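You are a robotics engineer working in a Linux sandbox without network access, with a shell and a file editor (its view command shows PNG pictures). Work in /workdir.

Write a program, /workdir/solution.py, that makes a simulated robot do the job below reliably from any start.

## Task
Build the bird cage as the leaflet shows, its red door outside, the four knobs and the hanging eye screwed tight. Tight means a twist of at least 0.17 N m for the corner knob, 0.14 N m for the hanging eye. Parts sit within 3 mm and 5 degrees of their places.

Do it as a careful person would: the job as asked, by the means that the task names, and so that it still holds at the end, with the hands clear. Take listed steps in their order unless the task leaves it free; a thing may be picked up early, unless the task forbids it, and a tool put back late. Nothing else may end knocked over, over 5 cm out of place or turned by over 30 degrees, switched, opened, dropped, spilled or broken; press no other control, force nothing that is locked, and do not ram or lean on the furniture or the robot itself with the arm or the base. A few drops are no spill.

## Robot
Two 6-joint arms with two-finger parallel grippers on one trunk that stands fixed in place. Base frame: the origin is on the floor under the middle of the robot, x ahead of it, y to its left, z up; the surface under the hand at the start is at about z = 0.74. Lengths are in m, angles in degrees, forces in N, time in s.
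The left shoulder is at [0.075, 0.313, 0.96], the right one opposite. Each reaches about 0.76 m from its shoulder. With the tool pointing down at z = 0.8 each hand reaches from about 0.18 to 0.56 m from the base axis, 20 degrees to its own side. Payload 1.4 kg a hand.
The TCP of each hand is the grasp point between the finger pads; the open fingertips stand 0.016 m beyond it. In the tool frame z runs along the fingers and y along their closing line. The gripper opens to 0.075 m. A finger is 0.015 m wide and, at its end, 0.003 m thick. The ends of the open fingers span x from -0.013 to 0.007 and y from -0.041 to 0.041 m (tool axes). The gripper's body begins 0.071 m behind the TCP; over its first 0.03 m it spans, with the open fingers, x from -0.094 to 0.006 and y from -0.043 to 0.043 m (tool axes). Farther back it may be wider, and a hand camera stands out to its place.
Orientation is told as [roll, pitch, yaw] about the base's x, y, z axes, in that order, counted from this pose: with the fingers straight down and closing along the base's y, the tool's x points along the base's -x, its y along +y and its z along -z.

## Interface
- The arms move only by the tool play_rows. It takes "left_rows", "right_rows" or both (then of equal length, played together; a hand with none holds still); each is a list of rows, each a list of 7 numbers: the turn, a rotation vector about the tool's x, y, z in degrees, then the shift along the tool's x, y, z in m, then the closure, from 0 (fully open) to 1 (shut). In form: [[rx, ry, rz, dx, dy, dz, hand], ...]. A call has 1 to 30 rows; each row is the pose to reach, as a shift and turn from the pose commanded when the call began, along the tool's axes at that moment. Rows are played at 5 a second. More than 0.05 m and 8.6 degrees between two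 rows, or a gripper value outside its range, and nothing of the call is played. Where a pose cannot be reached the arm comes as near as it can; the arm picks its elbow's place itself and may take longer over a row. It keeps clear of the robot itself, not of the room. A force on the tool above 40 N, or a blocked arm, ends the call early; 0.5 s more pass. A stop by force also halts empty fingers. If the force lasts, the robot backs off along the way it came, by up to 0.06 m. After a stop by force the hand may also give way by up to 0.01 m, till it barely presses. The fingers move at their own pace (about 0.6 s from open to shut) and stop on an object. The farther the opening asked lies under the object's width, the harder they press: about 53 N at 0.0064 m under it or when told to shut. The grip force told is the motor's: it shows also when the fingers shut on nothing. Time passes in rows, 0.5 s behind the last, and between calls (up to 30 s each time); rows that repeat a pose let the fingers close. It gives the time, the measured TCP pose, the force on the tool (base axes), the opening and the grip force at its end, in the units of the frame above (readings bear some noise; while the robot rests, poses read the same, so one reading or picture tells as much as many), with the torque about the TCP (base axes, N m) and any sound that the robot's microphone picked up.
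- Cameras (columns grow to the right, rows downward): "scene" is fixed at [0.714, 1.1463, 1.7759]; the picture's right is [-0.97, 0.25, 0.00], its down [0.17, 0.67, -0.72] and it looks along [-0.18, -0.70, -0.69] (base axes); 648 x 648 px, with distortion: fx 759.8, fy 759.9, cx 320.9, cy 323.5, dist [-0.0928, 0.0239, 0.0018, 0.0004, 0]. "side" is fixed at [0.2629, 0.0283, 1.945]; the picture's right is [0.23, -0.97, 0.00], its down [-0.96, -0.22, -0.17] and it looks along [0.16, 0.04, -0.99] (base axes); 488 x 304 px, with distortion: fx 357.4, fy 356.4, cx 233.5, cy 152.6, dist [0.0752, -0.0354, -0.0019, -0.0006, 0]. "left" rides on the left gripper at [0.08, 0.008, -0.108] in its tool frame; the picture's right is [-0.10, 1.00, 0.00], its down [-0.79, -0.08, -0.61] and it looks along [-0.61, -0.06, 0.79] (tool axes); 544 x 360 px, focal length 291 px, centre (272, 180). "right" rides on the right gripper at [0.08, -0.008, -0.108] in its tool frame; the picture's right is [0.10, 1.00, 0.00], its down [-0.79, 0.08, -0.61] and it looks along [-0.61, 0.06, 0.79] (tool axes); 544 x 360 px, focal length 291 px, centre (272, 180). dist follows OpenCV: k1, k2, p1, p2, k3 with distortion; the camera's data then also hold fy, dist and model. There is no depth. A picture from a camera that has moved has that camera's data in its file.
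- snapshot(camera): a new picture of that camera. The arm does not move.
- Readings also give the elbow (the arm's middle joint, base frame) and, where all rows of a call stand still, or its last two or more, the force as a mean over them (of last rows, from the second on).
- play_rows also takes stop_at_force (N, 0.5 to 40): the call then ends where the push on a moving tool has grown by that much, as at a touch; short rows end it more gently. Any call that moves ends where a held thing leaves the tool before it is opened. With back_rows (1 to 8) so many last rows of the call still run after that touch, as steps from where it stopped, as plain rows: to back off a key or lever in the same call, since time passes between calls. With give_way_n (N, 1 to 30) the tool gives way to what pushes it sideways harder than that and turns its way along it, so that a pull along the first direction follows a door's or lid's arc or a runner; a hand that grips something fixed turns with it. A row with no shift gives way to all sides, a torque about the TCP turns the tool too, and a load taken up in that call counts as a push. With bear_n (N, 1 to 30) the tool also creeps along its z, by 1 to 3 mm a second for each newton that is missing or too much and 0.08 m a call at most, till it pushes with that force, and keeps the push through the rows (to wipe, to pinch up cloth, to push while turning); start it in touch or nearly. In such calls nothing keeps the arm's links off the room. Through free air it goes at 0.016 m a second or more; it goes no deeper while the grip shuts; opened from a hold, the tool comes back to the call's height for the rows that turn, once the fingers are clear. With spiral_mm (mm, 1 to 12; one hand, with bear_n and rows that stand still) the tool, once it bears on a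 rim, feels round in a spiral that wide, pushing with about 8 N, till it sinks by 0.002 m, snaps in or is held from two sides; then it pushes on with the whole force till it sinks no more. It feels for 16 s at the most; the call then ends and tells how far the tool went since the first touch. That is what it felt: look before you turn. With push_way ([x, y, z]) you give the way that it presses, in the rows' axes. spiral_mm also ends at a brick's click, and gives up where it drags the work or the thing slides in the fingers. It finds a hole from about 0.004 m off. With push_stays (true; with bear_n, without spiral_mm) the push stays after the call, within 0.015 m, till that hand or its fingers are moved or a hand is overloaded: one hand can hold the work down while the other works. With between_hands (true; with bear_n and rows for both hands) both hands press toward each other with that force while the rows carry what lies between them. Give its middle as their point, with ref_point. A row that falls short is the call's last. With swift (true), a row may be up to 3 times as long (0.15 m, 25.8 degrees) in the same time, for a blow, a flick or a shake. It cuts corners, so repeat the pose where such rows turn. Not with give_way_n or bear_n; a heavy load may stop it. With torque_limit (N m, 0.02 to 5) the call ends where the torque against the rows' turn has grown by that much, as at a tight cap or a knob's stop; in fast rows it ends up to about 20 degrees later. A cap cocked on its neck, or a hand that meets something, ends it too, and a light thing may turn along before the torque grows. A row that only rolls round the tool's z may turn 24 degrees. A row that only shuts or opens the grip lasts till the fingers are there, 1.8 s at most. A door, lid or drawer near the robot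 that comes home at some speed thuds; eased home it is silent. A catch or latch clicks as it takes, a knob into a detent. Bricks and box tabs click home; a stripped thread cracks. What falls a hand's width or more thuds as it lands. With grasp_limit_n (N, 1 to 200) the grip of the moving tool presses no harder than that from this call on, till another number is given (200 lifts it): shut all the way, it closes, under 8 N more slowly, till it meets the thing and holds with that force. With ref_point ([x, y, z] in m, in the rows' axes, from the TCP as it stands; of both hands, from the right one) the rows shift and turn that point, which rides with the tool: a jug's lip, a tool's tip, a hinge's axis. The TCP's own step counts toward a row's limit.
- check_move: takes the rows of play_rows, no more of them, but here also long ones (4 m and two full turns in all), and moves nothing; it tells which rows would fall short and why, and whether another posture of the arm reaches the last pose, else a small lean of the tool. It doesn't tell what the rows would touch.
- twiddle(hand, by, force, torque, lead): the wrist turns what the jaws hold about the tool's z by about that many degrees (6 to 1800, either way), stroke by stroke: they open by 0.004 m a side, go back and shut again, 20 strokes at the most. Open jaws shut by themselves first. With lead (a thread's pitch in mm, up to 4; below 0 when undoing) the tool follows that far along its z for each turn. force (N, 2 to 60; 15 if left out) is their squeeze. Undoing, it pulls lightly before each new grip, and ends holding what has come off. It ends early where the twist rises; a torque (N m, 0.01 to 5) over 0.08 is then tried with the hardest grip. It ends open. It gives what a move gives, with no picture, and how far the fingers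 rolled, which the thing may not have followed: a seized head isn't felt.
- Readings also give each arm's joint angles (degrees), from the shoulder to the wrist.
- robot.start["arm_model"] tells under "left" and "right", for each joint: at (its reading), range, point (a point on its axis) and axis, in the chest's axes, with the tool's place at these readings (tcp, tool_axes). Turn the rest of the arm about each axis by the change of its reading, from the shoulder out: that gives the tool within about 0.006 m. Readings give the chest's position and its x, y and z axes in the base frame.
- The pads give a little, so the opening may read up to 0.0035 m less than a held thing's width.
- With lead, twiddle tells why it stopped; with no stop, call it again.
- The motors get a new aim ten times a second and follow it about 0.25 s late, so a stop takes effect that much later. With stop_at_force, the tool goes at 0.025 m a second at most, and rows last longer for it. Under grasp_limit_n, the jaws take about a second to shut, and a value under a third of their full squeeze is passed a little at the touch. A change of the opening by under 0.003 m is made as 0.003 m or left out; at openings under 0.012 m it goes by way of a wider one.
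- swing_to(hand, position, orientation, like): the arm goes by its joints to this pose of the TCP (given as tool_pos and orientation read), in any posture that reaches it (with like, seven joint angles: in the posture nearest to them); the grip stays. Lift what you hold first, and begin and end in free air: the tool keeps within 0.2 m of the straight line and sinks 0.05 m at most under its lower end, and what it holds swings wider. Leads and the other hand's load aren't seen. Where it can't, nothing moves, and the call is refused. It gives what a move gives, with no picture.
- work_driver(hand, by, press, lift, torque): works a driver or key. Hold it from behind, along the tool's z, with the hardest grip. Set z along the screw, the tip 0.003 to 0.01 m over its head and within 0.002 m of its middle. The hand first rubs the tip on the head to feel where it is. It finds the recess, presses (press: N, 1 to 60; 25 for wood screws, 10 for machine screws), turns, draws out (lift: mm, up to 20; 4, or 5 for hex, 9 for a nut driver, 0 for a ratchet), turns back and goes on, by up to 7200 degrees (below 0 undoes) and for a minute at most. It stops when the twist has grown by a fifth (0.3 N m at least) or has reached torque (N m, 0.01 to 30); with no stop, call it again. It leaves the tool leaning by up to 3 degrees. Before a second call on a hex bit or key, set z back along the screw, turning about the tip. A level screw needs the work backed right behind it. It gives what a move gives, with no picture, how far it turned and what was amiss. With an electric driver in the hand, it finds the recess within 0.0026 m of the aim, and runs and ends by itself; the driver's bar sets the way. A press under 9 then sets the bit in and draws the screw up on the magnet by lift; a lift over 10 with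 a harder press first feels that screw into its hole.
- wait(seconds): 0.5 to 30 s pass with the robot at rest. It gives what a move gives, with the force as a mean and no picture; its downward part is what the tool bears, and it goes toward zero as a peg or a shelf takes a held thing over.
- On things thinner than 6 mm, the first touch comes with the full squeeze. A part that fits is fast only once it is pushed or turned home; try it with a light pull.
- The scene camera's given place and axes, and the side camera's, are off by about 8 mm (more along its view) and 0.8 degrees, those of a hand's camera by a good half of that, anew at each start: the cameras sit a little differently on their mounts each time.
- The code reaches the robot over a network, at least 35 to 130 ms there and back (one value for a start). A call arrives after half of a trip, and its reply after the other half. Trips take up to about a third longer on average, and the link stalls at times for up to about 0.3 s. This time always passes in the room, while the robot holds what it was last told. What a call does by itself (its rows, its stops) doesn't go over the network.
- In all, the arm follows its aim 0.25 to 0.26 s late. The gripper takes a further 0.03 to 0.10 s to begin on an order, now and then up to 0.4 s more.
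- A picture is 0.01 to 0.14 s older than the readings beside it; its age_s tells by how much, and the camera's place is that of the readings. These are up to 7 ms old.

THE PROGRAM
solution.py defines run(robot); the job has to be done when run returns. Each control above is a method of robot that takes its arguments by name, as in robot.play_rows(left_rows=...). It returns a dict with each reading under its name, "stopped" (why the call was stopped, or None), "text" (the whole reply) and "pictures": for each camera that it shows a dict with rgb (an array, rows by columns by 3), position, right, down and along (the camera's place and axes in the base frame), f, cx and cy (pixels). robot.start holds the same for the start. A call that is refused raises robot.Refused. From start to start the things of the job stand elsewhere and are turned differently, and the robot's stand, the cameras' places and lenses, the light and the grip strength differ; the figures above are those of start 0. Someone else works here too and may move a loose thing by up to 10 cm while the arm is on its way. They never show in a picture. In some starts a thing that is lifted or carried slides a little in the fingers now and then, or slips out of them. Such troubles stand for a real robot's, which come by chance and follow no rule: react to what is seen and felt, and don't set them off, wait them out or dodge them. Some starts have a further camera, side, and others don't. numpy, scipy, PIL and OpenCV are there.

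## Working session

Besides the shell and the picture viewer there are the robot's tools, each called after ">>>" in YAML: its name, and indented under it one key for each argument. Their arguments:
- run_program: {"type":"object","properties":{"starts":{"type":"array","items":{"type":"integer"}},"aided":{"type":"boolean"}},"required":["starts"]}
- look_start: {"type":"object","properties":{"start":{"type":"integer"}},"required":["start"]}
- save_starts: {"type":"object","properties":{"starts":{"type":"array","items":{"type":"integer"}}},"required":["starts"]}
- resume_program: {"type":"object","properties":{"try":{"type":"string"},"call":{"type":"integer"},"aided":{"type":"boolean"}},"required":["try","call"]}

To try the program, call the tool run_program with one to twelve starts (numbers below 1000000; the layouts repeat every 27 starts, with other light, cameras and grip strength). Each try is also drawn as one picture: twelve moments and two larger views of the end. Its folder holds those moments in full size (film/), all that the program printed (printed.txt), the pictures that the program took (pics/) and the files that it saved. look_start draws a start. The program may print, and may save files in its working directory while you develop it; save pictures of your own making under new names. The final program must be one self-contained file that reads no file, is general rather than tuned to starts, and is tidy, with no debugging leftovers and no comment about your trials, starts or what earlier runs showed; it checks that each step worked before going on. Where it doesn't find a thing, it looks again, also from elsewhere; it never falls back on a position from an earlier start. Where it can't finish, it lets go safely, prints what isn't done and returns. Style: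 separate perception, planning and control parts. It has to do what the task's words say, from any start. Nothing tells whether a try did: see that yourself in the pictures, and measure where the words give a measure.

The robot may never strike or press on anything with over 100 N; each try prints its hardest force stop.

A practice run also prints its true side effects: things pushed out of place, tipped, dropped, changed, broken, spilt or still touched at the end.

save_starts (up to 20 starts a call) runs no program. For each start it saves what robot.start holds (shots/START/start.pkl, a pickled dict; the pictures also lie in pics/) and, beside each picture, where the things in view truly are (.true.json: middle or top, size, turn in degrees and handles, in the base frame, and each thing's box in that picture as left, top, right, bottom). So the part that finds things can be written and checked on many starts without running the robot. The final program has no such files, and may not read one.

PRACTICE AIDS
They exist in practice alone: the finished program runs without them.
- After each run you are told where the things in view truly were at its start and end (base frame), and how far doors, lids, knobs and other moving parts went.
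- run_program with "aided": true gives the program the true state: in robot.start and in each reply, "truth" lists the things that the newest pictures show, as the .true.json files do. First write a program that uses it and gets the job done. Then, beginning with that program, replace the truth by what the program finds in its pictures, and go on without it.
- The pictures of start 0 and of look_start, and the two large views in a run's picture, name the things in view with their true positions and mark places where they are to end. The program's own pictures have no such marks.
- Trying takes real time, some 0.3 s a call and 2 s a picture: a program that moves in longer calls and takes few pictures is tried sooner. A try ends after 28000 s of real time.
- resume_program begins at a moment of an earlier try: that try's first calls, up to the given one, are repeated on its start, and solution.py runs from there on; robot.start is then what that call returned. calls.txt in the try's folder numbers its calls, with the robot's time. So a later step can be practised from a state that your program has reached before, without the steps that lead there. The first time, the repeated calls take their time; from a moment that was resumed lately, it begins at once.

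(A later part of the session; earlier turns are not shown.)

>>> run_program:
  starts: [27,28,29,30]
  aided: true

```text
start 27: the program ran to its end; ended at 489 s after 158 calls; force stops 0; side effects: cg pan is still touched; picture: runs/035_start27/film.png
truly, at the start (base frame, m): cage base middle [0.56, 0.186, 0.838], turned 28.0 degrees; cage floor insert middle [0.395, -0.085, 0.753], turned -90.0 degrees; short cage panel middle [0.45, 0.43, 0.823], turned -90.0 degrees; short cage panel middle [0.51, 0.43, 0.823], turned -90.0 degrees; doorway cage panel middle [0.565, 0.43, 0.823], turned -90.0 degrees; long cage panel middle [0.63, 0.43, 0.823], turned -90.0 degrees; cage door middle [0.57, 0.566, 0.753], turned 143.0 degrees; corner post middle [0.38, 0.515, 0.828], turned -90.0 degrees; corner post middle [0.38, 0.458, 0.828], turned -90.0 degrees; corner post middle [0.38, 0.401, 0.828], turned -90.0 degrees; corner post middle [0.38, 0.344, 0.828], turned -90.0 degrees; perch middle [0.43, 0.578, 0.787], turned -90.0 degrees; seed cup middle [0.476, -0.306, 0.755], turned 52.0 degrees; perch middle [0.51, 0.578, 0.787], turned -90.0 degrees; seed cup middle [0.376, -0.309, 0.755], turned 93.0 degrees; cage roof middle [0.565, -0.113, 0.771], turned -87.0 degrees
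truly, at the end (base frame, m): cage base middle [0.56, 0.186, 0.838], turned 28.0 degrees; cage floor insert middle [0.349, -0.049, 0.787], turned -90.0 degrees; short cage panel middle [0.45, 0.43, 0.823], turned -90.0 degrees; short cage panel middle [0.51, 0.43, 0.823], turned -90.0 degrees; doorway cage panel middle [0.565, 0.43, 0.823], turned -90.0 degrees; long cage panel middle [0.63, 0.43, 0.823], turned -90.0 degrees; cage door middle [0.57, 0.566, 0.753], turned 143.0 degrees; corner post middle [0.38, 0.515, 0.828], turned -90.0 degrees; corner post middle [0.38, 0.458, 0.828], turned -90.0 degrees; corner post middle [0.38, 0.401, 0.828], turned -90.0 degrees; corner post middle [0.38, 0.344, 0.828], turned -90.0 degrees; perch middle [0.43, 0.578, 0.787], turned -90.0 degrees; seed cup middle [0.522, -0.429, 0.756], turned 79.0 degrees; perch middle [0.51, 0.578, 0.787], turned -90.0 degrees; seed cup middle [0.376, -0.309, 0.755], turned 93.0 degrees; cage roof middle [0.588, -0.184, 0.771], turned -164.0 degrees

start 28: the program ran to its end; ended at 575 s after 145 calls; force stops 0; side effects: cg pan is still touched; picture: runs/035_start28/film.png
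truly, at the start (base frame, m): cage base middle [0.571, 0.163, 0.838], turned 8.0 degrees; cage floor insert middle [0.392, -0.126, 0.753], turned -89.0 degrees; short cage panel middle [0.45, 0.38, 0.823], turned -90.0 degrees; short cage panel middle [0.51, 0.38, 0.823], turned -90.0 degrees; doorway cage panel middle [0.565, 0.38, 0.823], turned -90.0 degrees; long cage panel middle [0.63, 0.38, 0.823], turned -90.0 degrees; cage door middle [0.338, 0.601, 0.745], turned -67.0 degrees; corner post middle [0.38, 0.465, 0.828], turned -90.0 degrees; corner post middle [0.38, 0.408, 0.828], turned -90.0 degrees; corner post middle [0.38, 0.351, 0.828], turned -90.0 degrees; corner post middle [0.38, 0.294, 0.828], turned -90.0 degrees; perch middle [0.43, 0.528, 0.787], turned -90.0 degrees; seed cup middle [0.424, -0.267, 0.755], turned 47.0 degrees; perch middle [0.51, 0.528, 0.787], turned -90.0 degrees; seed cup middle [0.572, -0.37, 0.755], turned -11.0 degrees; cage roof middle [0.579, -0.153, 0.771], turned -84.0 degrees
truly, at the end (base frame, m): cage base middle [0.571, 0.163, 0.838], turned 8.0 degrees; cage floor insert middle [0.354, -0.082, 0.787], turned -89.0 degrees; short cage panel middle [0.45, 0.38, 0.823], turned -90.0 degrees; short cage panel middle [0.51, 0.38, 0.823], turned -90.0 degrees; doorway cage panel middle [0.565, 0.38, 0.823], turned -90.0 degrees; long cage panel middle [0.63, 0.38, 0.823], turned -90.0 degrees; cage door middle [0.338, 0.601, 0.745], turned -67.0 degrees; corner post middle [0.38, 0.465, 0.828], turned -90.0 degrees; corner post middle [0.38, 0.408, 0.828], turned -90.0 degrees; corner post middle [0.38, 0.351, 0.828], turned -90.0 degrees; corner post middle [0.38, 0.294, 0.828], turned -90.0 degrees; perch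 middle [0.43, 0.528, 0.787], turned -90.0 degrees; seed cup middle [0.424, -0.267, 0.755], turned 47.0 degrees; perch middle [0.51, 0.528, 0.787], turned -90.0 degrees; seed cup middle [0.572, -0.37, 0.755], turned -11.0 degrees; cage roof middle [0.627, -0.203, 0.771], turned -79.0 degrees

start 29: the program ran to its end; ended at 527 s after 197 calls; force stops 0; side effects: cg base is still touched; picture: runs/035_start29/film.png
truly, at the start (base frame, m): cage base middle [0.596, -0.046, 0.838], turned -179.0 degrees; cage floor insert middle [0.388, -0.271, 0.753], turned 90.0 degrees; short cage panel middle [0.45, 0.28, 0.823], turned -90.0 degrees; short cage panel middle [0.51, 0.28, 0.823], turned -90.0 degrees; doorway cage panel middle [0.565, 0.28, 0.823], turned -90.0 degrees; long cage panel middle [0.63, 0.28, 0.823], turned -90.0 degrees; cage door middle [0.401, 0.512, 0.745], turned 113.0 degrees; corner post middle [0.38, 0.365, 0.828], turned -90.0 degrees; corner post middle [0.38, 0.308, 0.828], turned -90.0 degrees; corner post middle [0.38, 0.251, 0.828], turned -90.0 degrees; corner post middle [0.38, 0.194, 0.828], turned -90.0 degrees; perch middle [0.43, 0.428, 0.787], turned -90.0 degrees; seed cup middle [0.45, -0.472, 0.755], turned -49.0 degrees; perch middle [0.51, 0.428, 0.787], turned -90.0 degrees; seed cup middle [0.52, -0.51, 0.755], turned 6.0 degrees; cage roof middle [0.599, -0.291, 0.771], turned -81.0 degrees
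truly, at the end (base frame, m): cage base middle [0.259, 0.043, 0.831], turned -79.0 degrees; cage floor insert middle [0.387, -0.166, 0.753], turned 77.0 degrees; short cage panel middle [0.45, 0.28, 0.823], turned -90.0 degrees; short cage panel middle [0.51, 0.28, 0.823], turned -90.0 degrees; doorway cage panel middle [0.565, 0.28, 0.823], turned -90.0 degrees; long cage panel middle [0.63, 0.28, 0.823], turned -90.0 degrees; cage door middle [0.401, 0.512, 0.745], turned 113.0 degrees; corner post middle [0.38, 0.365, 0.828], turned -90.0 degrees; corner post middle [0.38, 0.308, 0.828], turned -90.0 degrees; corner post middle [0.38, 0.251, 0.828], turned -90.0 degrees; corner post middle [0.38, 0.194, 0.828], turned -90.0 degrees; perch middle [0.43, 0.428, 0.787], turned -90.0 degrees; seed cup middle [0.45, -0.472, 0.755], turned -49.0 degrees; perch middle [0.51, 0.428, 0.787], turned -90.0 degrees; seed cup middle [0.52, -0.51, 0.755], turned 6.0 degrees; cage roof middle [0.599, -0.291, 0.771], turned -81.0 degrees

start 30: the program ran to its end; ended at 318 s after 100 calls; force stops 0; side effects: cg pan is still touched; picture: runs/035_start30/film.png
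truly, at the start (base frame, m): cage base middle [0.552, 0.08, 0.838], turned 70.0 degrees; cage floor insert middle [0.393, -0.258, 0.753], turned 90.0 degrees; short cage panel middle [0.45, 0.33, 0.823], turned -90.0 degrees; short cage panel middle [0.51, 0.33, 0.823], turned -90.0 degrees; doorway cage panel middle [0.565, 0.33, 0.823], turned -90.0 degrees; long cage panel middle [0.63, 0.33, 0.823], turned -90.0 degrees; cage door middle [0.444, 0.598, 0.745], turned -46.0 degrees; corner post middle [0.38, 0.415, 0.828], turned -90.0 degrees; corner post middle [0.38, 0.358, 0.828], turned -90.0 degrees; corner post middle [0.38, 0.301, 0.828], turned -90.0 degrees; corner post middle [0.38, 0.244, 0.828], turned -90.0 degrees; perch middle [0.43, 0.478, 0.787], turned -90.0 degrees; seed cup middle [0.444, -0.38, 0.755], turned -92.0 degrees; perch middle [0.51, 0.478, 0.787], turned -90.0 degrees; seed cup middle [0.508, -0.464, 0.755], turned -155.0 degrees; cage roof middle [0.568, -0.203, 0.771], turned -96.0 degrees
truly, at the end (base frame, m): cage base middle [0.458, 0.042, 0.838], turned 103.0 degrees; cage floor insert middle [0.384, -0.26, 0.799], turned 90.0 degrees; short cage panel middle [0.45, 0.33, 0.823], turned -90.0 degrees; short cage panel middle [0.51, 0.33, 0.823], turned -90.0 degrees; doorway cage panel middle [0.565, 0.33, 0.823], turned -90.0 degrees; long cage panel middle [0.63, 0.33, 0.823], turned -90.0 degrees; cage door middle [0.444, 0.598, 0.745], turned -46.0 degrees; corner post middle [0.38, 0.415, 0.828], turned -90.0 degrees; corner post middle [0.38, 0.358, 0.828], turned -90.0 degrees; corner post middle [0.38, 0.301, 0.828], turned -90.0 degrees; corner post middle [0.38, 0.244, 0.828], turned -90.0 degrees;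 perch middle [0.43, 0.478, 0.787], turned -90.0 degrees; seed cup middle [0.444, -0.38, 0.755], turned -92.0 degrees; perch middle [0.51, 0.478, 0.787], turned -90.0 degrees; seed cup middle [0.508, -0.464, 0.755], turned -155.0 degrees; cage roof middle [0.568, -0.203, 0.771], turned -96.0 degrees
```

```bash
cd /workdir/dev; for s in 27 28 29 30; do echo == $s; ./L 035_start$s 170 | tail -32; done
```

```text
== 27
  File "solution.py", line 5, in run
    try: w.build(robot.start); log('DONE')
         ~~~~~~~^^^^^^^^^^^^^
  File "/workdir/dev/cage.py", line 2668, in build
    self.assemble()
    ~~~~~~~~~~~~~^^
  File "/workdir/dev/cage.py", line 2675, in assemble
    self.clear_spot(spot)
    ~~~~~~~~~~~~~~~^^^^^^
  File "/workdir/dev/cage.py", line 2625, in clear_spot
    self.persist(self.build_in if thing.name == "tray" else self.put_aside, thing)
    ~~~~~~~~~~~~^^^^^^^^^^^^^^^^^^^^^^^^^^^^^^^^^^^^^^^^^^^^^^^^^^^^^^^^^^^^^^^^^^
  File "/workdir/dev/cage.py", line 2284, in persist
    step(thing, *args)
    ~~~~^^^^^^^^^^^^^^
  File "/workdir/dev/cage.py", line 2645, in build_in
    self.fit(thing, self.things["doorway" if kind == "door" else "base"], seats, WAYS[kind],
    ~~~~~~~~^^^^^^^^^^^^^^^^^^^^^^^^^^^^^^^^^^^^^^^^^^^^^^^^^^^^^^^^^^^^^^^^^^^^^^^^^^^^^^^^
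             [RANK.get(kind, 3) * rank for rank in range(len(seats))])
             ^^^^^^^^^^^^^^^^^^^^^^^^^^^^^^^^^^^^^^^^^^^^^^^^^^^^^^^^^
  File "/workdir/dev/cage.py", line 2512, in fit
    site = self.bring(thing, goals, np.repeat(liking, len(turns_)) if liking else 0.0)
  File "/workdir/dev/cage.py", line 2387, in bring
    self.carry(thing, shifted(site.pose, site.lift * EZ + site.aside))
    ~~~~~~~~~~^^^^^^^^^^^^^^^^^^^^^^^^^^^^^^^^^^^^^^^^^^^^^^^^^^^^^^^^
  File "/workdir/dev/cage.py", line 2355, in carry
    self.go(tool.hand, tool.arm.inverse(T @ inv(thing.local)))
    ~~~~~~~^^^^^^^^^^^^^^^^^^^^^^^^^^^^^^^^^^^^^^^^^^^^^^^^^^^
  File "/workdir/dev/cage.py", line 2164, in go
    raise Trouble(f"the {hand} arm finds no free path")
cage.Trouble: the left arm finds no free path

== 28
  File "solution.py", line 5, in run
    try: w.build(robot.start); log('DONE')
         ~~~~~~~^^^^^^^^^^^^^
  File "/workdir/dev/cage.py", line 2668, in build
    self.assemble()
    ~~~~~~~~~~~~~^^
  File "/workdir/dev/cage.py", line 2675, in assemble
    self.clear_spot(spot)
    ~~~~~~~~~~~~~~~^^^^^^
  File "/workdir/dev/cage.py", line 2625, in clear_spot
    self.persist(self.build_in if thing.name == "tray" else self.put_aside, thing)
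    ~~~~~~~~~~~~^^^^^^^^^^^^^^^^^^^^^^^^^^^^^^^^^^^^^^^^^^^^^^^^^^^^^^^^^^^^^^^^^^
  File "/workdir/dev/cage.py", line 2284, in persist
    step(thing, *args)
    ~~~~^^^^^^^^^^^^^^
  File "/workdir/dev/cage.py", line 2645, in build_in
    self.fit(thing, self.things["doorway" if kind == "door" else "base"], seats, WAYS[kind],
    ~~~~~~~~^^^^^^^^^^^^^^^^^^^^^^^^^^^^^^^^^^^^^^^^^^^^^^^^^^^^^^^^^^^^^^^^^^^^^^^^^^^^^^^^
             [RANK.get(kind, 3) * rank for rank in range(len(seats))])
             ^^^^^^^^^^^^^^^^^^^^^^^^^^^^^^^^^^^^^^^^^^^^^^^^^^^^^^^^^
  File "/workdir/dev/cage.py", line 2512, in fit
    site = self.bring(thing, goals, np.repeat(liking, len(turns_)) if liking else 0.0)
  File "/workdir/dev/cage.py", line 2387, in bring
    self.carry(thing, shifted(site.pose, site.lift * EZ + site.aside))
    ~~~~~~~~~~^^^^^^^^^^^^^^^^^^^^^^^^^^^^^^^^^^^^^^^^^^^^^^^^^^^^^^^^
  File "/workdir/dev/cage.py", line 2355, in carry
    self.go(tool.hand, tool.arm.inverse(T @ inv(thing.local)))
    ~~~~~~~^^^^^^^^^^^^^^^^^^^^^^^^^^^^^^^^^^^^^^^^^^^^^^^^^^^
  File "/workdir/dev/cage.py", line 2164, in go
    raise Trouble(f"the {hand} arm finds no free path")
cage.Trouble: the left arm finds no free path

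== 29
[195] found base [275.48  46.59 838.  ] [285.53  21.11 838.01] 0
[195] route base 0.2 r[100,70,110]p45>table
[197] TROUBLE the base is not where it was
[197] Traceback (most recent call last):
  File "solution.py", line 5, in run
    try: w.build(robot.start); log('DONE')
         ~~~~~~~^^^^^^^^^^^^^
  File "/workdir/dev/cage.py", line 2668, in build
    self.assemble()
    ~~~~~~~~~~~~~^^
  File "/workdir/dev/cage.py", line 2676, in assemble
    self.persist(self.place_base, self.things["base"], spot)
    ~~~~~~~~~~~~^^^^^^^^^^^^^^^^^^^^^^^^^^^^^^^^^^^^^^^^^^^^
  File "/workdir/dev/cage.py", line 2284, in persist
    step(thing, *args)
    ~~~~^^^^^^^^^^^^^^
  File "/workdir/dev/cage.py", line 2628, in place_base
    self.bring(base, [Site(spot @ twin, 0.045, "table") for twin in base.kind.twins])
    ~~~~~~~~~~^^^^^^^^^^^^^^^^^^^^^^^^^^^^^^^^^^^^^^^^^^^^^^^^^^^^^^^^^^^^^^^^^^^^^^^
  File "/workdir/dev/cage.py", line 2379, in bring
    self.pick(thing, hold)
    ~~~~~~~~~^^^^^^^^^^^^^
  File "/workdir/dev/cage.py", line 2313, in pick
    self.approach(thing, hand, lambda: thing.pose() @ grasp.tool, grasp.opening)
    ~~~~~~~~~~~~~^^^^^^^^^^^^^^^^^^^^^^^^^^^^^^^^^^^^^^^^^^^^^^^^^^^^^^^^^^^^^^^
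  File "/workdir/dev/cage.py", line 2306, in approach
    self.confirm(hand, thing)
    ~~~~~~~~~~~~^^^^^^^^^^^^^
  File "/workdir/dev/cage.py", line 2246, in confirm
    raise Trouble(f"the {thing.name} is not where it was")
cage.Trouble: the base is not where it was

== 30
[99] route tray 0.3 r[28,22,19]p29>seat
[99] TROUBLE the right arm finds no free path
[100] Traceback (most recent call last):
  File "solution.py", line 5, in run
    try: w.build(robot.start); log('DONE')
         ~~~~~~~^^^^^^^^^^^^^
  File "/workdir/dev/cage.py", line 2668, in build
    self.assemble()
    ~~~~~~~~~~~~~^^
  File "/workdir/dev/cage.py", line 2679, in assemble
    self.persist(step, thing)
    ~~~~~~~~~~~~^^^^^^^^^^^^^
  File "/workdir/dev/cage.py", line 2284, in persist
    step(thing, *args)
    ~~~~^^^^^^^^^^^^^^
  File "/workdir/dev/cage.py", line 2645, in build_in
    self.fit(thing, self.things["doorway" if kind == "door" else "base"], seats, WAYS[kind],
    ~~~~~~~~^^^^^^^^^^^^^^^^^^^^^^^^^^^^^^^^^^^^^^^^^^^^^^^^^^^^^^^^^^^^^^^^^^^^^^^^^^^^^^^^
             [RANK.get(kind, 3) * rank for rank in range(len(seats))])
             ^^^^^^^^^^^^^^^^^^^^^^^^^^^^^^^^^^^^^^^^^^^^^^^^^^^^^^^^^
  File "/workdir/dev/cage.py", line 2512, in fit
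    site = self.bring(thing, goals, np.repeat(liking, len(turns_)) if liking else 0.0)
  File "/workdir/dev/cage.py", line 2387, in bring
    self.carry(thing, shifted(site.pose, site.lift * EZ + site.aside))
    ~~~~~~~~~~^^^^^^^^^^^^^^^^^^^^^^^^^^^^^^^^^^^^^^^^^^^^^^^^^^^^^^^^
  File "/workdir/dev/cage.py", line 2355, in carry
    self.go(tool.hand, tool.arm.inverse(T @ inv(thing.local)))
    ~~~~~~~^^^^^^^^^^^^^^^^^^^^^^^^^^^^^^^^^^^^^^^^^^^^^^^^^^^
  File "/workdir/dev/cage.py", line 2164, in go
    raise Trouble(f"the {hand} arm finds no free path")
cage.Trouble: the right arm finds no free path
```

```bash
cd /workdir; cat src/h_plan.py
```

```text
# ---------------------------------------------------------------------------- planning

SWEEP = np.array([0.45, 0.45, 0.35, 0.25, 0.2, 0.12])  # how far the hand goes per radian of each joint
MARGIN, STANDOFF, HEADROOM, FAR = 0.014, 0.05, 0.03, 0.05
NO_LOAD = np.zeros((0, 4))


class Trouble(Exception):
    """A step did not go as it should."""


class NoWay(Trouble):
    """No chain of holds takes a thing to its place."""


def other(hand):
    return HANDS[hand == "left"]


def travel(a, b):
    return np.linalg.norm((a - b) * SWEEP, axis=-1)


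def carried(kind, T):
    """The balls that enclose a part at the pose T."""
    return np.column_stack([apply(T, kind.balls[:, :3]), kind.balls[:, 3]])


def backed(tool, distance):
    return tool @ pose(-distance * EZ)


def line(start, end, count):
    """Poses that go evenly from one to another."""
    return np.array([nudge(start, gap(end, start) * share) for share in np.linspace(0, 1, count)])


class Space:
    """The solids, and the balls of an arm, that something has to keep clear of."""

    def __init__(self, placed, centres=np.zeros((0, 3)), radii=np.zeros(0)):
        self.placed, self.centres, self.radii, self.tried = placed, centres, radii, {}
        corners = np.array([apply(T, (s.lo + s.hi + CORNERS * (s.hi - s.lo)) / 2) for s, T in placed]).reshape(-1, 8, 3)
        self.lo, self.hi, self.into = corners.min(1), corners.max(1), [inv(T) for _, T in placed]

    def gaps(self, centres, radii, far=FAR):
        """For each row of balls the least gap, as far as it is under the given distance."""
        points, radii = centres.reshape(-1, 3), np.tile(radii, len(centres))
        least, reach = np.full(len(points), far), radii[:, None] + far
        lo, hi = points - reach, points + reach
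        for i in np.flatnonzero(((self.lo < hi.max(0)) & (self.hi > lo.min(0))).all(1)):
            near = np.flatnonzero(((lo < self.hi[i]) & (hi > self.lo[i])).all(1))
            if len(near):
                least[near] = np.minimum(least[near], self.placed[i][0].distance(apply(self.into[i], points[near])) - radii[near])
        if len(self.centres):
            near = np.flatnonzero(((lo < self.centres.max(0) + 0.05) & (hi > self.centres.min(0) - 0.05)).all(1))
            least[near] = np.minimum(least[near], (cdist(points[near], self.centres) - self.radii).min(1) - radii[near])
        return least.reshape(len(centres), -1).min(1)

    def clearance(self, arm, q, opening, load=NO_LOAD, far=FAR, own=True):
        """For rows of joint angles, how far an arm and its load are from the rest and from each other."""
        centres, radii = arm.body(q, opening, load)
        links, hand = np.flatnonzero(arm.link < 3), np.r_[len(arm.link) - 9, len(radii) - len(load):len(radii):5]
        apart = np.linalg.norm(centres[:, links, None] - centres[:, None, hand], axis=3) - radii[links, None] - radii[hand]
        return np.minimum(self.gaps(centres, radii, far), apart.min((1, 2)) if own else far)


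# A place for a part, how far above and beside it the part is free, and the pose that it topples into from there.
Site = collections.namedtuple("Site", "pose lift kind aside rest", defaults=(0.0, None))


class Planner:
    """Finds free paths, and chains of holds that take a part from where it is to where it should be."""

    def __init__(self, world):
        self.world, self.rng, self.surveyed, self.reserved = world, np.random.default_rng(2), False, []

    def space(self, without=(), arm=None, poses=None):
        """All that is known but some things, and with one of the arms, as it stands or at given joint angles."""
        holders = (self.world.room, self.world.tools.get(arm))
        placed = [(thing.kind.shape, thing.pose()) for thing in self.world.known()
                  if thing.line()[-1].parent in holders and not any(one in without for one in thing.line())]
        placed.append((STAND, np.eye(4)))
        if self.world.things["table"].known:
            placed.append((SURROUNDS, self.world.things["table"].pose()))
        if not self.surveyed:
            placed.append((UNSEEN, np.eye(4)))
        if arm is None:
            return Space(placed)
        tool = self.world.tools[arm]
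        centres, radii = tool.arm.body(tool.joints() if poses is None else poses, tool.opening)
        return Space(placed, centres.reshape(-1, 3), np.tile(radii * 1.15, len(centres)))

    def load(self, hand):
        thing = self.world.held(hand)
        return carried(thing.kind, thing.local) if thing else NO_LOAD

    def effort(self, hand, q):
        """A cost that grows toward the joints' limits and is infinite beyond them."""
        room = joint_room(q - self.world.tools[hand].errors[0]) / DEG
        stretch = np.maximum(q[..., 1] - 25 * DEG, 0) / (50 * DEG)
        return np.where(room > 3, 1.5 * np.exp(-(np.maximum(room, 3) - 3) / 5) + stretch, np.inf)

    def path(self, hand, goal):
        """Joint angles between which the arm can go straight to get to the goal, or None."""
        tool, space, load = self.world.tools[hand], self.space(arm=other(hand)), self.load(hand)
        ends = np.array([tool.joints(), goal])
        tight = space.clearance(tool.arm, ends, tool.opening, load)
        margin = wanted = MARGIN + (0.012 if len(load) > 100 else 0)

        def free(a, b):
            q = np.linspace(a, b, int(travel(a, b) / 0.012) + 2)
            need = np.minimum(wanted, (tight - 0.002 + 0.2 * travel(q[:, None], ends)).min(1))
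            return all((space.clearance(tool.arm, q[k::4], tool.opening, load, wanted + MM) >= need[k::4]).all()
                       for k in (2, 0, 1, 3) if k < len(q))

        if free(*ends):
            return ends
        for count, wanted in ((60, margin), (250, margin), (250, 0.7 * margin), (700, 0.5 * margin)):
            nodes = np.vstack([ends, self.waypoints(hand, ends, count)])
            fine = np.concatenate([space.clearance(tool.arm, part, tool.opening, load) for part in np.array_split(nodes, 12)])
            nodes = nodes[(fine > np.minimum(wanted, tight.max())) | (np.arange(len(nodes)) < 2)]
            costs, sound = travel(nodes[:, None], nodes) + 0.03, set()
            for _ in range(count * 2):
                way = shortest(costs, 0, 1)
                if way is None:
                    break
                legs = sorted(zip(way, way[1:]), key=lambda leg: min(leg) > 1)
                bad = next((leg for leg in legs if leg not in sound and not (free(*nodes[list(leg)]) and not sound.add(leg))), None)
                if bad is None:
                    return nodes[way]
                costs[bad] = costs[bad[::-1]] = np.inf
        return None

    def waypoints(self, hand, ends, count):
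        """Joint angles to try a path through: above and round its ends, and scattered between them."""
        arm = self.world.tools[hand].arm
        steps = [(0, 0, z) for z in (0.03, 0.06, 0.1, 0.15, 0.2)] + [(-0.05, 0, 0.02), (0, 0.06, 0.02), (0, -0.06, 0.02)]
        near = [shifted(T, step) for T in arm.forward(ends) for step in steps]
        near += [backed(T, distance) for T in arm.forward(ends) for distance in (0.04, 0.09)]
        between = ends[0] + (ends[1] - ends[0]) * self.rng.choice((0, 0.2, 0.4, 0.6, 0.8, 1), (count, 1))
        between += self.rng.uniform(0.1, 1, (count, 1)) * (self.rng.normal(size=(count, 6)) * (15, 12, 14, 16, 14, 18)
                                                           + (0, -16, 2, -14, 0, 0)) * DEG
        nodes = np.vstack([arm.inverse(np.array(near)), between])
        return nodes[np.isfinite(self.effort(hand, nodes))]

    def site(self, thing, T, least=0.03, aside=0.0):
        """A site at the pose T, with the lift that frees the part from what stands round it."""
        balls, lifts = carried(thing.kind, T), np.arange(least, 0.24, 0.01)
        gaps = self.space([thing]).gaps(balls[:, :3] + aside + lifts[:, None, None] * EZ, balls[:, 3], 0.018)
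        return Site(T, lifts[np.argmax(gaps - 0.12 * lifts)], "seat", aside)

    def reach(self, hand, grasps, sites):
        """The cost of each grasp at each site, as far as the joints and the table allow it."""
        arm = self.world.tools[hand].arm
        tools = np.array([site.pose for site in sites]) @ np.array([grasp.tool for grasp in grasps])[:, None]
        lifts = np.broadcast_to([site.lift for site in sites], tools.shape[:2])
        balls = np.vstack([arm.balls[arm.link == 6], arm.finger[:2]])
        lowest = (tools[..., 2, :3] @ balls[:, :3].T - balls[:, 3]).min(-1) + tools[..., 2, 3]
        cost = np.where(lowest > TABLE_Z, 0.0, np.inf)
        for back, up in ((0, 0), (0, 1), (STANDOFF, 0)):
            open_ = np.isfinite(cost)
            poses = backed(tools[open_], back)
            poses[:, 2, 3] += up * lifts[open_]
            cost[open_] = np.maximum(cost[open_], self.effort(hand, arm.inverse(poses)))
        return cost

    def access(self, space, hold, site):
        """A cost for the tightness of going to a grasp at a site and lifting from it; infinite where it touches."""
        arm, grasp = self.world.tools[hold.hand].arm, hold.grasp
        tool = site.pose @ grasp.tool
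        key = hold.hand, grasp.opening, site.lift, tuple(np.rint(tool[:3] * ((40, 40, 40, 700),)).ravel())
        if key not in space.tried:
            near = space.clearance(arm, arm.inverse(line(tool, backed(tool, STANDOFF), 4)), grasp.opening, far=0.015).min()
            if near > 0.002 and site.lift:
                q = arm.inverse(line(tool, shifted(tool, site.lift * EZ), int(site.lift / 0.025) + 2)[1:])
                near = min(near, space.clearance(arm, q, grasp.width, far=0.015).min())
            space.tried[key] = 1.5 * math.exp(-(near - 0.002) / 0.004) if near > 0.002 else math.inf
        return space.tried[key]

    def passing(self, space, giver, taker, site):
        """Whether one hand can take a part from the other at a site."""
        for mover, still in ((taker, giver), (giver, taker)):
            arm = self.world.tools[still.hand].arm
            centres, radii = arm.body(arm.inverse(site.pose @ still.grasp.tool), still.grasp.width)
            if self.access(Space(space.placed, centres[0], radii * 1.1 + 0.002), mover, site) == math.inf:
                return False
        return True

    def choices(self, grasps, sites):
        """All holds that reach one of the sites, with their costs there."""
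        holds, costs = [], []
        for hand in HANDS:
            cost = self.reach(hand, grasps, sites) + np.array([grasp.cost for grasp in grasps])[:, None]
            chosen = np.flatnonzero(np.isfinite(cost).any(1))
            holds += [Hold(hand, grasps[i]) for i in chosen]
            costs.append(cost[chosen])
        return holds, np.vstack(costs)

    def table(self, holds, sites):
        """The cost of each hold at each site."""
        cost = np.empty((len(holds), len(sites)))
        for hand in {hold.hand for hold in holds} if sites else ():
            rows = [i for i, hold in enumerate(holds) if hold.hand == hand]
            cost[rows] = self.reach(hand, [holds[i].grasp for i in rows], sites)
        return cost

    def route(self, thing, goals, liking=0.0, rough=False):
        """The legs of the cheapest way for a thing to one of the goal sites, each a hold and the site it leads to; or None."""
        space, start, held = self.space([thing]), self.site(thing, thing.pose()), isinstance(thing.parent, Tool)
        access = functools.cache(lambda hold, k: self.access(space, hold, goals[k] if k >= 0 else start) if k >= 0 or not held else 0)
        firsts, first_costs = ([self.world.hold(thing)], np.zeros((1, 1))) if held else self.choices(
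            self.rough_grasps(thing) if rough else thing.kind.grasps, [start])
        totals, best = first_costs + self.table(firsts, goals) + liking, (math.inf, None)
        for i, k in zip(*np.unravel_index(np.argsort(totals, axis=None), totals.shape)):
            if totals[i, k] >= best[0] - 0.2 or len(space.tried) > 4000:
                break
            if access(firsts[i], -1) < math.inf and totals[i, k] + access(firsts[i], -1) + access(firsts[i], k) < best[0]:
                best = totals[i, k] + access(firsts[i], -1) + access(firsts[i], k), [(firsts[i], goals[k])]
        if best[0] > 6 and not rough:
            entries = self.usable(firsts, first_costs, lambda hold, k: access(hold, -1))
            best = min(best, self.relay(thing, space, entries, goals, liking, access), key=lambda option: option[0])
        log("route", thing.name, round(best[0], 1), show(best[1]))
        return best[1]

    def usable(self, holds, costs, access):
        """A varied choice of the holds that are free at a site, with their costs."""
        found, tries = {}, collections.Counter()
        order = np.argsort(costs + self.rng.uniform(0, 2.5, costs.shape), axis=None)
        for i, k in zip(*np.unravel_index(order[:np.isfinite(costs).sum()], costs.shape)):
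            hold = holds[i]
            if hold not in found and tries[hold.hand] < 500:
                tries[hold.hand] += 1
                if access(hold, k) < math.inf:
                    found[hold] = costs[i, k] + access(hold, k)
                    tries[hold.hand] += 9
        return found

    def relay(self, thing, space, entries, goals, liking, access):
        """The cost and the legs of the cheapest chain of holds from an entry to a goal, changing on the table or between the hands."""
        if not entries:
            return math.inf, None
        kind, rests = thing.kind, self.resting_sites(thing, thing.kind.stands)
        airs, drops = self.air_sites(thing, space) if kind.radius < 0.15 else [], [self.leaning(thing, site) for site in rests]
        lasts, last_costs = self.choices(kind.grasps, goals)
        holds = [*entries, *self.usable(lasts, last_costs + liking, access)]
        for sites in [[site for site in rests if abs(site.pose[2, 2] - rest[2, 2]) < 0.1][:20] for rest in kind.stands] + [airs[::40]]:
            spare = self.choices(kind.grasps, sites)[0] if sites else []
            holds += [spare[i] for i in self.rng.permutation(len(spare))[:100]]
        holds = list(dict.fromkeys(holds))
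        at_drop, at_rest, in_air, at_goal = (self.table(holds, sites) for sites in (drops, rests, airs, goals))
        n, own = len(holds), np.array([hold.grasp.cost for hold in holds])
        costs = np.full((n + 2, n + 2), np.inf)
        costs[n, :n] = [entries.get(hold, np.inf) + 0.01 for hold in holds]
        free = functools.cache(lambda i, k, letting_go: self.access(space, holds[i], (drops if letting_go else rests)[k]) < 1.2)
        by_table = soft_least(at_drop, at_rest) + 3
        by_air = soft_least(in_air, in_air) + self.hands_apart(holds) + (9 if kind.radius < 0.035 else 3.5)
        at_goal += liking + 0.01
        checked = set()
        for _ in range(1500):
            costs[:n, :n], costs[:n, n + 1] = np.minimum(by_table, by_air) + own, at_goal.min(1)
            way, legs = shortest(costs, n, n + 1), []
            if way is None:
                break
            last, k = way[-2], at_goal[way[-2]].argmin()
            if (last, k) not in checked:
                for k in np.argsort(at_goal[last])[:8]:
                    at_goal[last, k] += access(holds[last], k) if (last, k) not in checked and at_goal[last, k] < math.inf else 0
                    checked.add((last, k))
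                continue
            for i, j in zip(way[1:-2], way[2:-1]):
                links, both, sites = ((by_table, at_drop[i] + at_rest[j], drops) if by_table[i, j] < by_air[i, j]
                                      else (by_air, in_air[i] + in_air[j], airs))
                site = next((sites[m] for m in np.argsort(both)[:min(6, np.isfinite(both).sum())] if (
                    free(i, m, True) and free(j, m, False) if sites is drops else self.passing(space, holds[i], holds[j], sites[m]))), None)
                if site is None:
                    links[i, j] = np.inf
                    links[i] += 0.1
                    links[:, j] += 0.1
                    break
                legs.append((holds[i], site))
            else:
                return costs[way[:-1], way[1:]].sum(), legs + [(holds[last], goals[k])]
        return math.inf, None

    def rough_grasps(self, thing):
        """Grasps that take a thing as it lies, across whatever comes between the pads."""
        kind, arm, found = thing.kind, self.world.tools["left"].arm, []
        points, limits = apply(thing.pose(), kind.points), np.array([0.95, math.pi, 0.25, kind.radius / 2, kind.radius / 2])
        for pitch, yaw, sway, *offset in self.rng.uniform(-limits, limits, (9000, 5)):
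            R = tool_axes(pitch, yaw) @ rot_x(sway)
            tool = pose(points.mean(0) + (*offset, 0) - 0.006 * R[:, 2], R)
            fingers = arm.fingers(min(2 * kind.radius + 0.01, FULL_OPENING))
            tool[2, 3] += max(points[:, 2].min() + 0.003 - (apply(tool, fingers[:, :3])[:, 2] - fingers[:, 3]).min(), 0)
            x, y, z = apply(inv(tool), points).T
            swept = (x < 0.006) & (x > 0.88 * z - 0.0175) & (z < 0.014)
            bitten = y[swept & (z < 0.010)]
            if len(bitten) > 0.15 * len(points) and np.ptp(y[swept]) - 0.002 < np.ptp(bitten) < FULL_OPENING - 0.009:
                tool, width = inv(thing.pose()) @ tool @ pose((bitten.max() + bitten.min()) / 2 * EY), np.ptp(bitten)
                hold = pinch(apply(tool, 0.006 * EZ) / MM, tool[:3, 1], width / MM, force=30, flat=None)
                grasp = Grasp(tool, hold, width + 0.018, 4 * abs(sway) + 60 * abs(x.mean()) + 20 * width)
                fingers = arm.fingers(grasp.opening)
                if (kind.shape.distance(apply(tool, fingers[:, :3])) > fingers[:, 3] + 0.002).all():
                    found.append(grasp)
        return found or kind.grasps

    def hands_apart(self, holds):
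        """For each pair of holds a cost for the nearness of the hands; infinite for the same hand or where they meet."""
        arm = self.world.tools["left"].arm
        shapes = [np.vstack([arm.balls[arm.link == 6], arm.fingers(hold.grasp.opening)[::2]]) for hold in holds]
        centres = np.array([apply(hold.grasp.tool, balls[:, :3]) for hold, balls in zip(holds, shapes)])
        radii, left = shapes[0][:, 3], np.array([hold.hand == "left" for hold in holds])
        cost = np.full((len(holds), len(holds)), np.inf)
        for i in np.flatnonzero(left) if not left.all() else ():
            gaps = (cdist(centres[~left].reshape(-1, 3), centres[i]) - radii).min(1).reshape(-1, len(radii)) - radii
            cost[i, ~left] = cost[~left, i] = np.where(gaps.min(1) > 0.005, 3 * np.exp(-gaps.min(1) / 0.008), np.inf)
        return cost

    def resting_sites(self, thing, rests, count=400):
        """Free places on the table where the thing can be set down in one of some resting poses."""
        kind, table = thing.kind, self.world.things["table"]
        if not rests:
            return []
        space = Space(self.space([thing, table]).placed + (self.reserved if kind is not KINDS["base"] else []))
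        places = self.rng.uniform((0.28, -0.55, -math.pi), (0.64, 0.65, math.pi), (4000, 3))
        poses = np.array([flat_pose(*place) @ rests[self.rng.integers(len(rests))] for place in places])
        balls = kind.balls[self.rng.permutation(len(kind.balls))[:60]]
        centres = balls[:, :3] @ poses[:, :3, :3].transpose(0, 2, 1) + poses[:, None, :3, 3]
        inside = (np.abs(apply(inv(table.pose()), centres)) < table.kind.shape.hi - 0.025)[..., :2].all((1, 2))
        centres[..., 2] = np.maximum(centres[..., 2], TABLE_Z + 0.012)
        clear = space.gaps(centres[inside], balls[:, 3] * 0, 0.031) > 0.03
        return [Site(T, 0.04, "table") for T in poses[inside][clear][:count]]

    def leaning(self, thing, site):
        """For a round part that is to stand at a site, a site where it is let go on its rim and topples upright."""
        if not thing.kind.swings or tilt_of(site.pose) > 0.1:
            return site
        way, lean = rot_z(self.rng.uniform(0, 2 * math.pi)) @ EX, self.rng.choice((0, 12, 20, 20, 26)) * DEG
        rim = site.pose[:3, 3] + thing.kind.shape.half[0, 0] * way
        return site._replace(pose=turned(site.pose, rot(lean * np.cross(EZ, way)), rim), rest=site.pose)

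    def in_reach(self, thing, T):
        """Whether a hand gets at a thing at the pose T when the cage stands in its place."""
        site, space = Site(T, 0.04, "table"), Space(self.space([thing, self.world.things["base"]]).placed + self.reserved)
        holds, costs = self.choices(thing.kind.grasps, [site])
        order = np.argsort(costs[:, 0] + self.rng.uniform(0, 2.5, len(holds)))
        return any(self.access(space, holds[i], site) < 1.1 for i in order[:500])

    def air_sites(self, thing, space, count=700):
        """Free places in the air, between the arms, for a handover."""
        kind, sites = thing.kind, []
        upright = Rotation.from_rotvec(self.rng.normal(size=(count // 2, 3)) * 0.3) * Rotation.from_euler(
            "z", self.rng.uniform(0, 2 * math.pi, count // 2))
        for R in np.concatenate([upright.as_matrix(), Rotation.random(count, self.rng).as_matrix()]):
            middle = self.rng.uniform((0.33, -0.12, 0.88), (0.55, 0.12, 1.15))
            if space.gaps(middle[None, None], np.array([kind.radius]))[0] > 0.03:
                sites.append(Site(pose(middle - R @ kind.middle, R), 0.0, "air"))
        return sites

    def strokes(self, thing, T):
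        """The best hold for screwing a part that sits at the pose T, the turn about its axis to begin at, and the turn to make."""
        space, options, step = self.space([thing]), [], 10 * DEG
        sites = [Site(T @ pose(R=rot_z(-k * step)), 0.0, "seat") for k in range(36)]
        grasps = [grasp for grasp in thing.kind.grasps if grasp.hold is thing.kind.pinches[0] and grasp.tool[2, 2] < -0.2
                  and grasp.tool[:3, 1] @ grasp.across > 0 and grasp.opening == grasp.width + grasp.hold[5][0]]
        for hand in HANDS:
            arm = self.world.tools[hand].arm
            for grasp, costs in zip(grasps, self.reach(hand, grasps, sites)):
                near = np.flatnonzero(costs < 2)
                if len(near):
                    gaps = space.clearance(arm, arm.inverse(np.array([sites[k].pose @ grasp.tool for k in near])), grasp.opening)
                    costs[near] += np.where(gaps > 0.002, np.exp(-gaps / 0.002), np.inf)
                for first, count in itertools.product(range(36), thing.kind.swings):
                    worst = costs[(first + np.arange(count // 10 + 1)) % 36].max()
                    if worst < 2:
                        options.append((worst + 200 / count + grasp.tool[2, 2], Hold(hand, grasp), -first * step, count * DEG))
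        if not options:
            raise Trouble(f"no hand can turn the {thing.name}")
        return min(options, key=lambda option: option[0])[1:]

    def views(self, hand, target, distances, space, count=1500, wanted=80):
        """Joint angles, the nearest first, at which a hand's camera has a free sight of a point."""
        tool, mount = self.world.tools[hand], self.world.cameras[hand].local
        heading, dip, roll, distance = self.rng.uniform((-2.6, 0.15, -1.0, distances[0]), (2.6, 1.5, 1.0, distances[1]), (count, 4)).T
        R = turns(2, heading - math.pi / 2) @ turns(0, -math.pi / 2 - dip) @ turns(2, roll)
        cameras = np.tile(np.eye(4), (count, 1, 1))
        cameras[:, :3, :3], cameras[:, :3, 3] = R @ rot_x(-15 * DEG), target - R[:, :, 2] * distance[:, None]
        q = tool.arm.inverse(cameras @ inv(mount))
        cost = self.effort(hand, q) * 0.3 + np.nan_to_num(travel(q, tool.joints()))
        order, free = np.argsort(cost)[:np.isfinite(cost).sum()], []
        for first in range(0, len(order), 100):
            part = order[first:first + 100]
            free += list(part[space.clearance(tool.arm, q[part], tool.opening, self.load(hand)) > 0.02])
            if len(free) > wanted:
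                break
        return q[free], cameras[free]


def soft_least(first, second):
    """For each pair of a row from one table and a row from another, about the least sum of their costs in one column."""
    odds = np.exp(-3 * first).astype(np.float32) @ np.exp(-3 * second).astype(np.float32).T
    with np.errstate(divide="ignore"):
        return np.maximum(-np.log(odds).astype(float) / 3 + 1, 0)


def shortest(costs, start, end):
    """The nodes on the cheapest way through a table of costs, or None."""
    distances, before = csgraph.dijkstra(np.where(np.isfinite(costs), costs, 0), indices=start, return_predecessors=True)
    way = [end]
    while np.isfinite(distances[end]) and way[0] != start:
        way.insert(0, before[way[0]])
    return way if np.isfinite(distances[end]) else None
```

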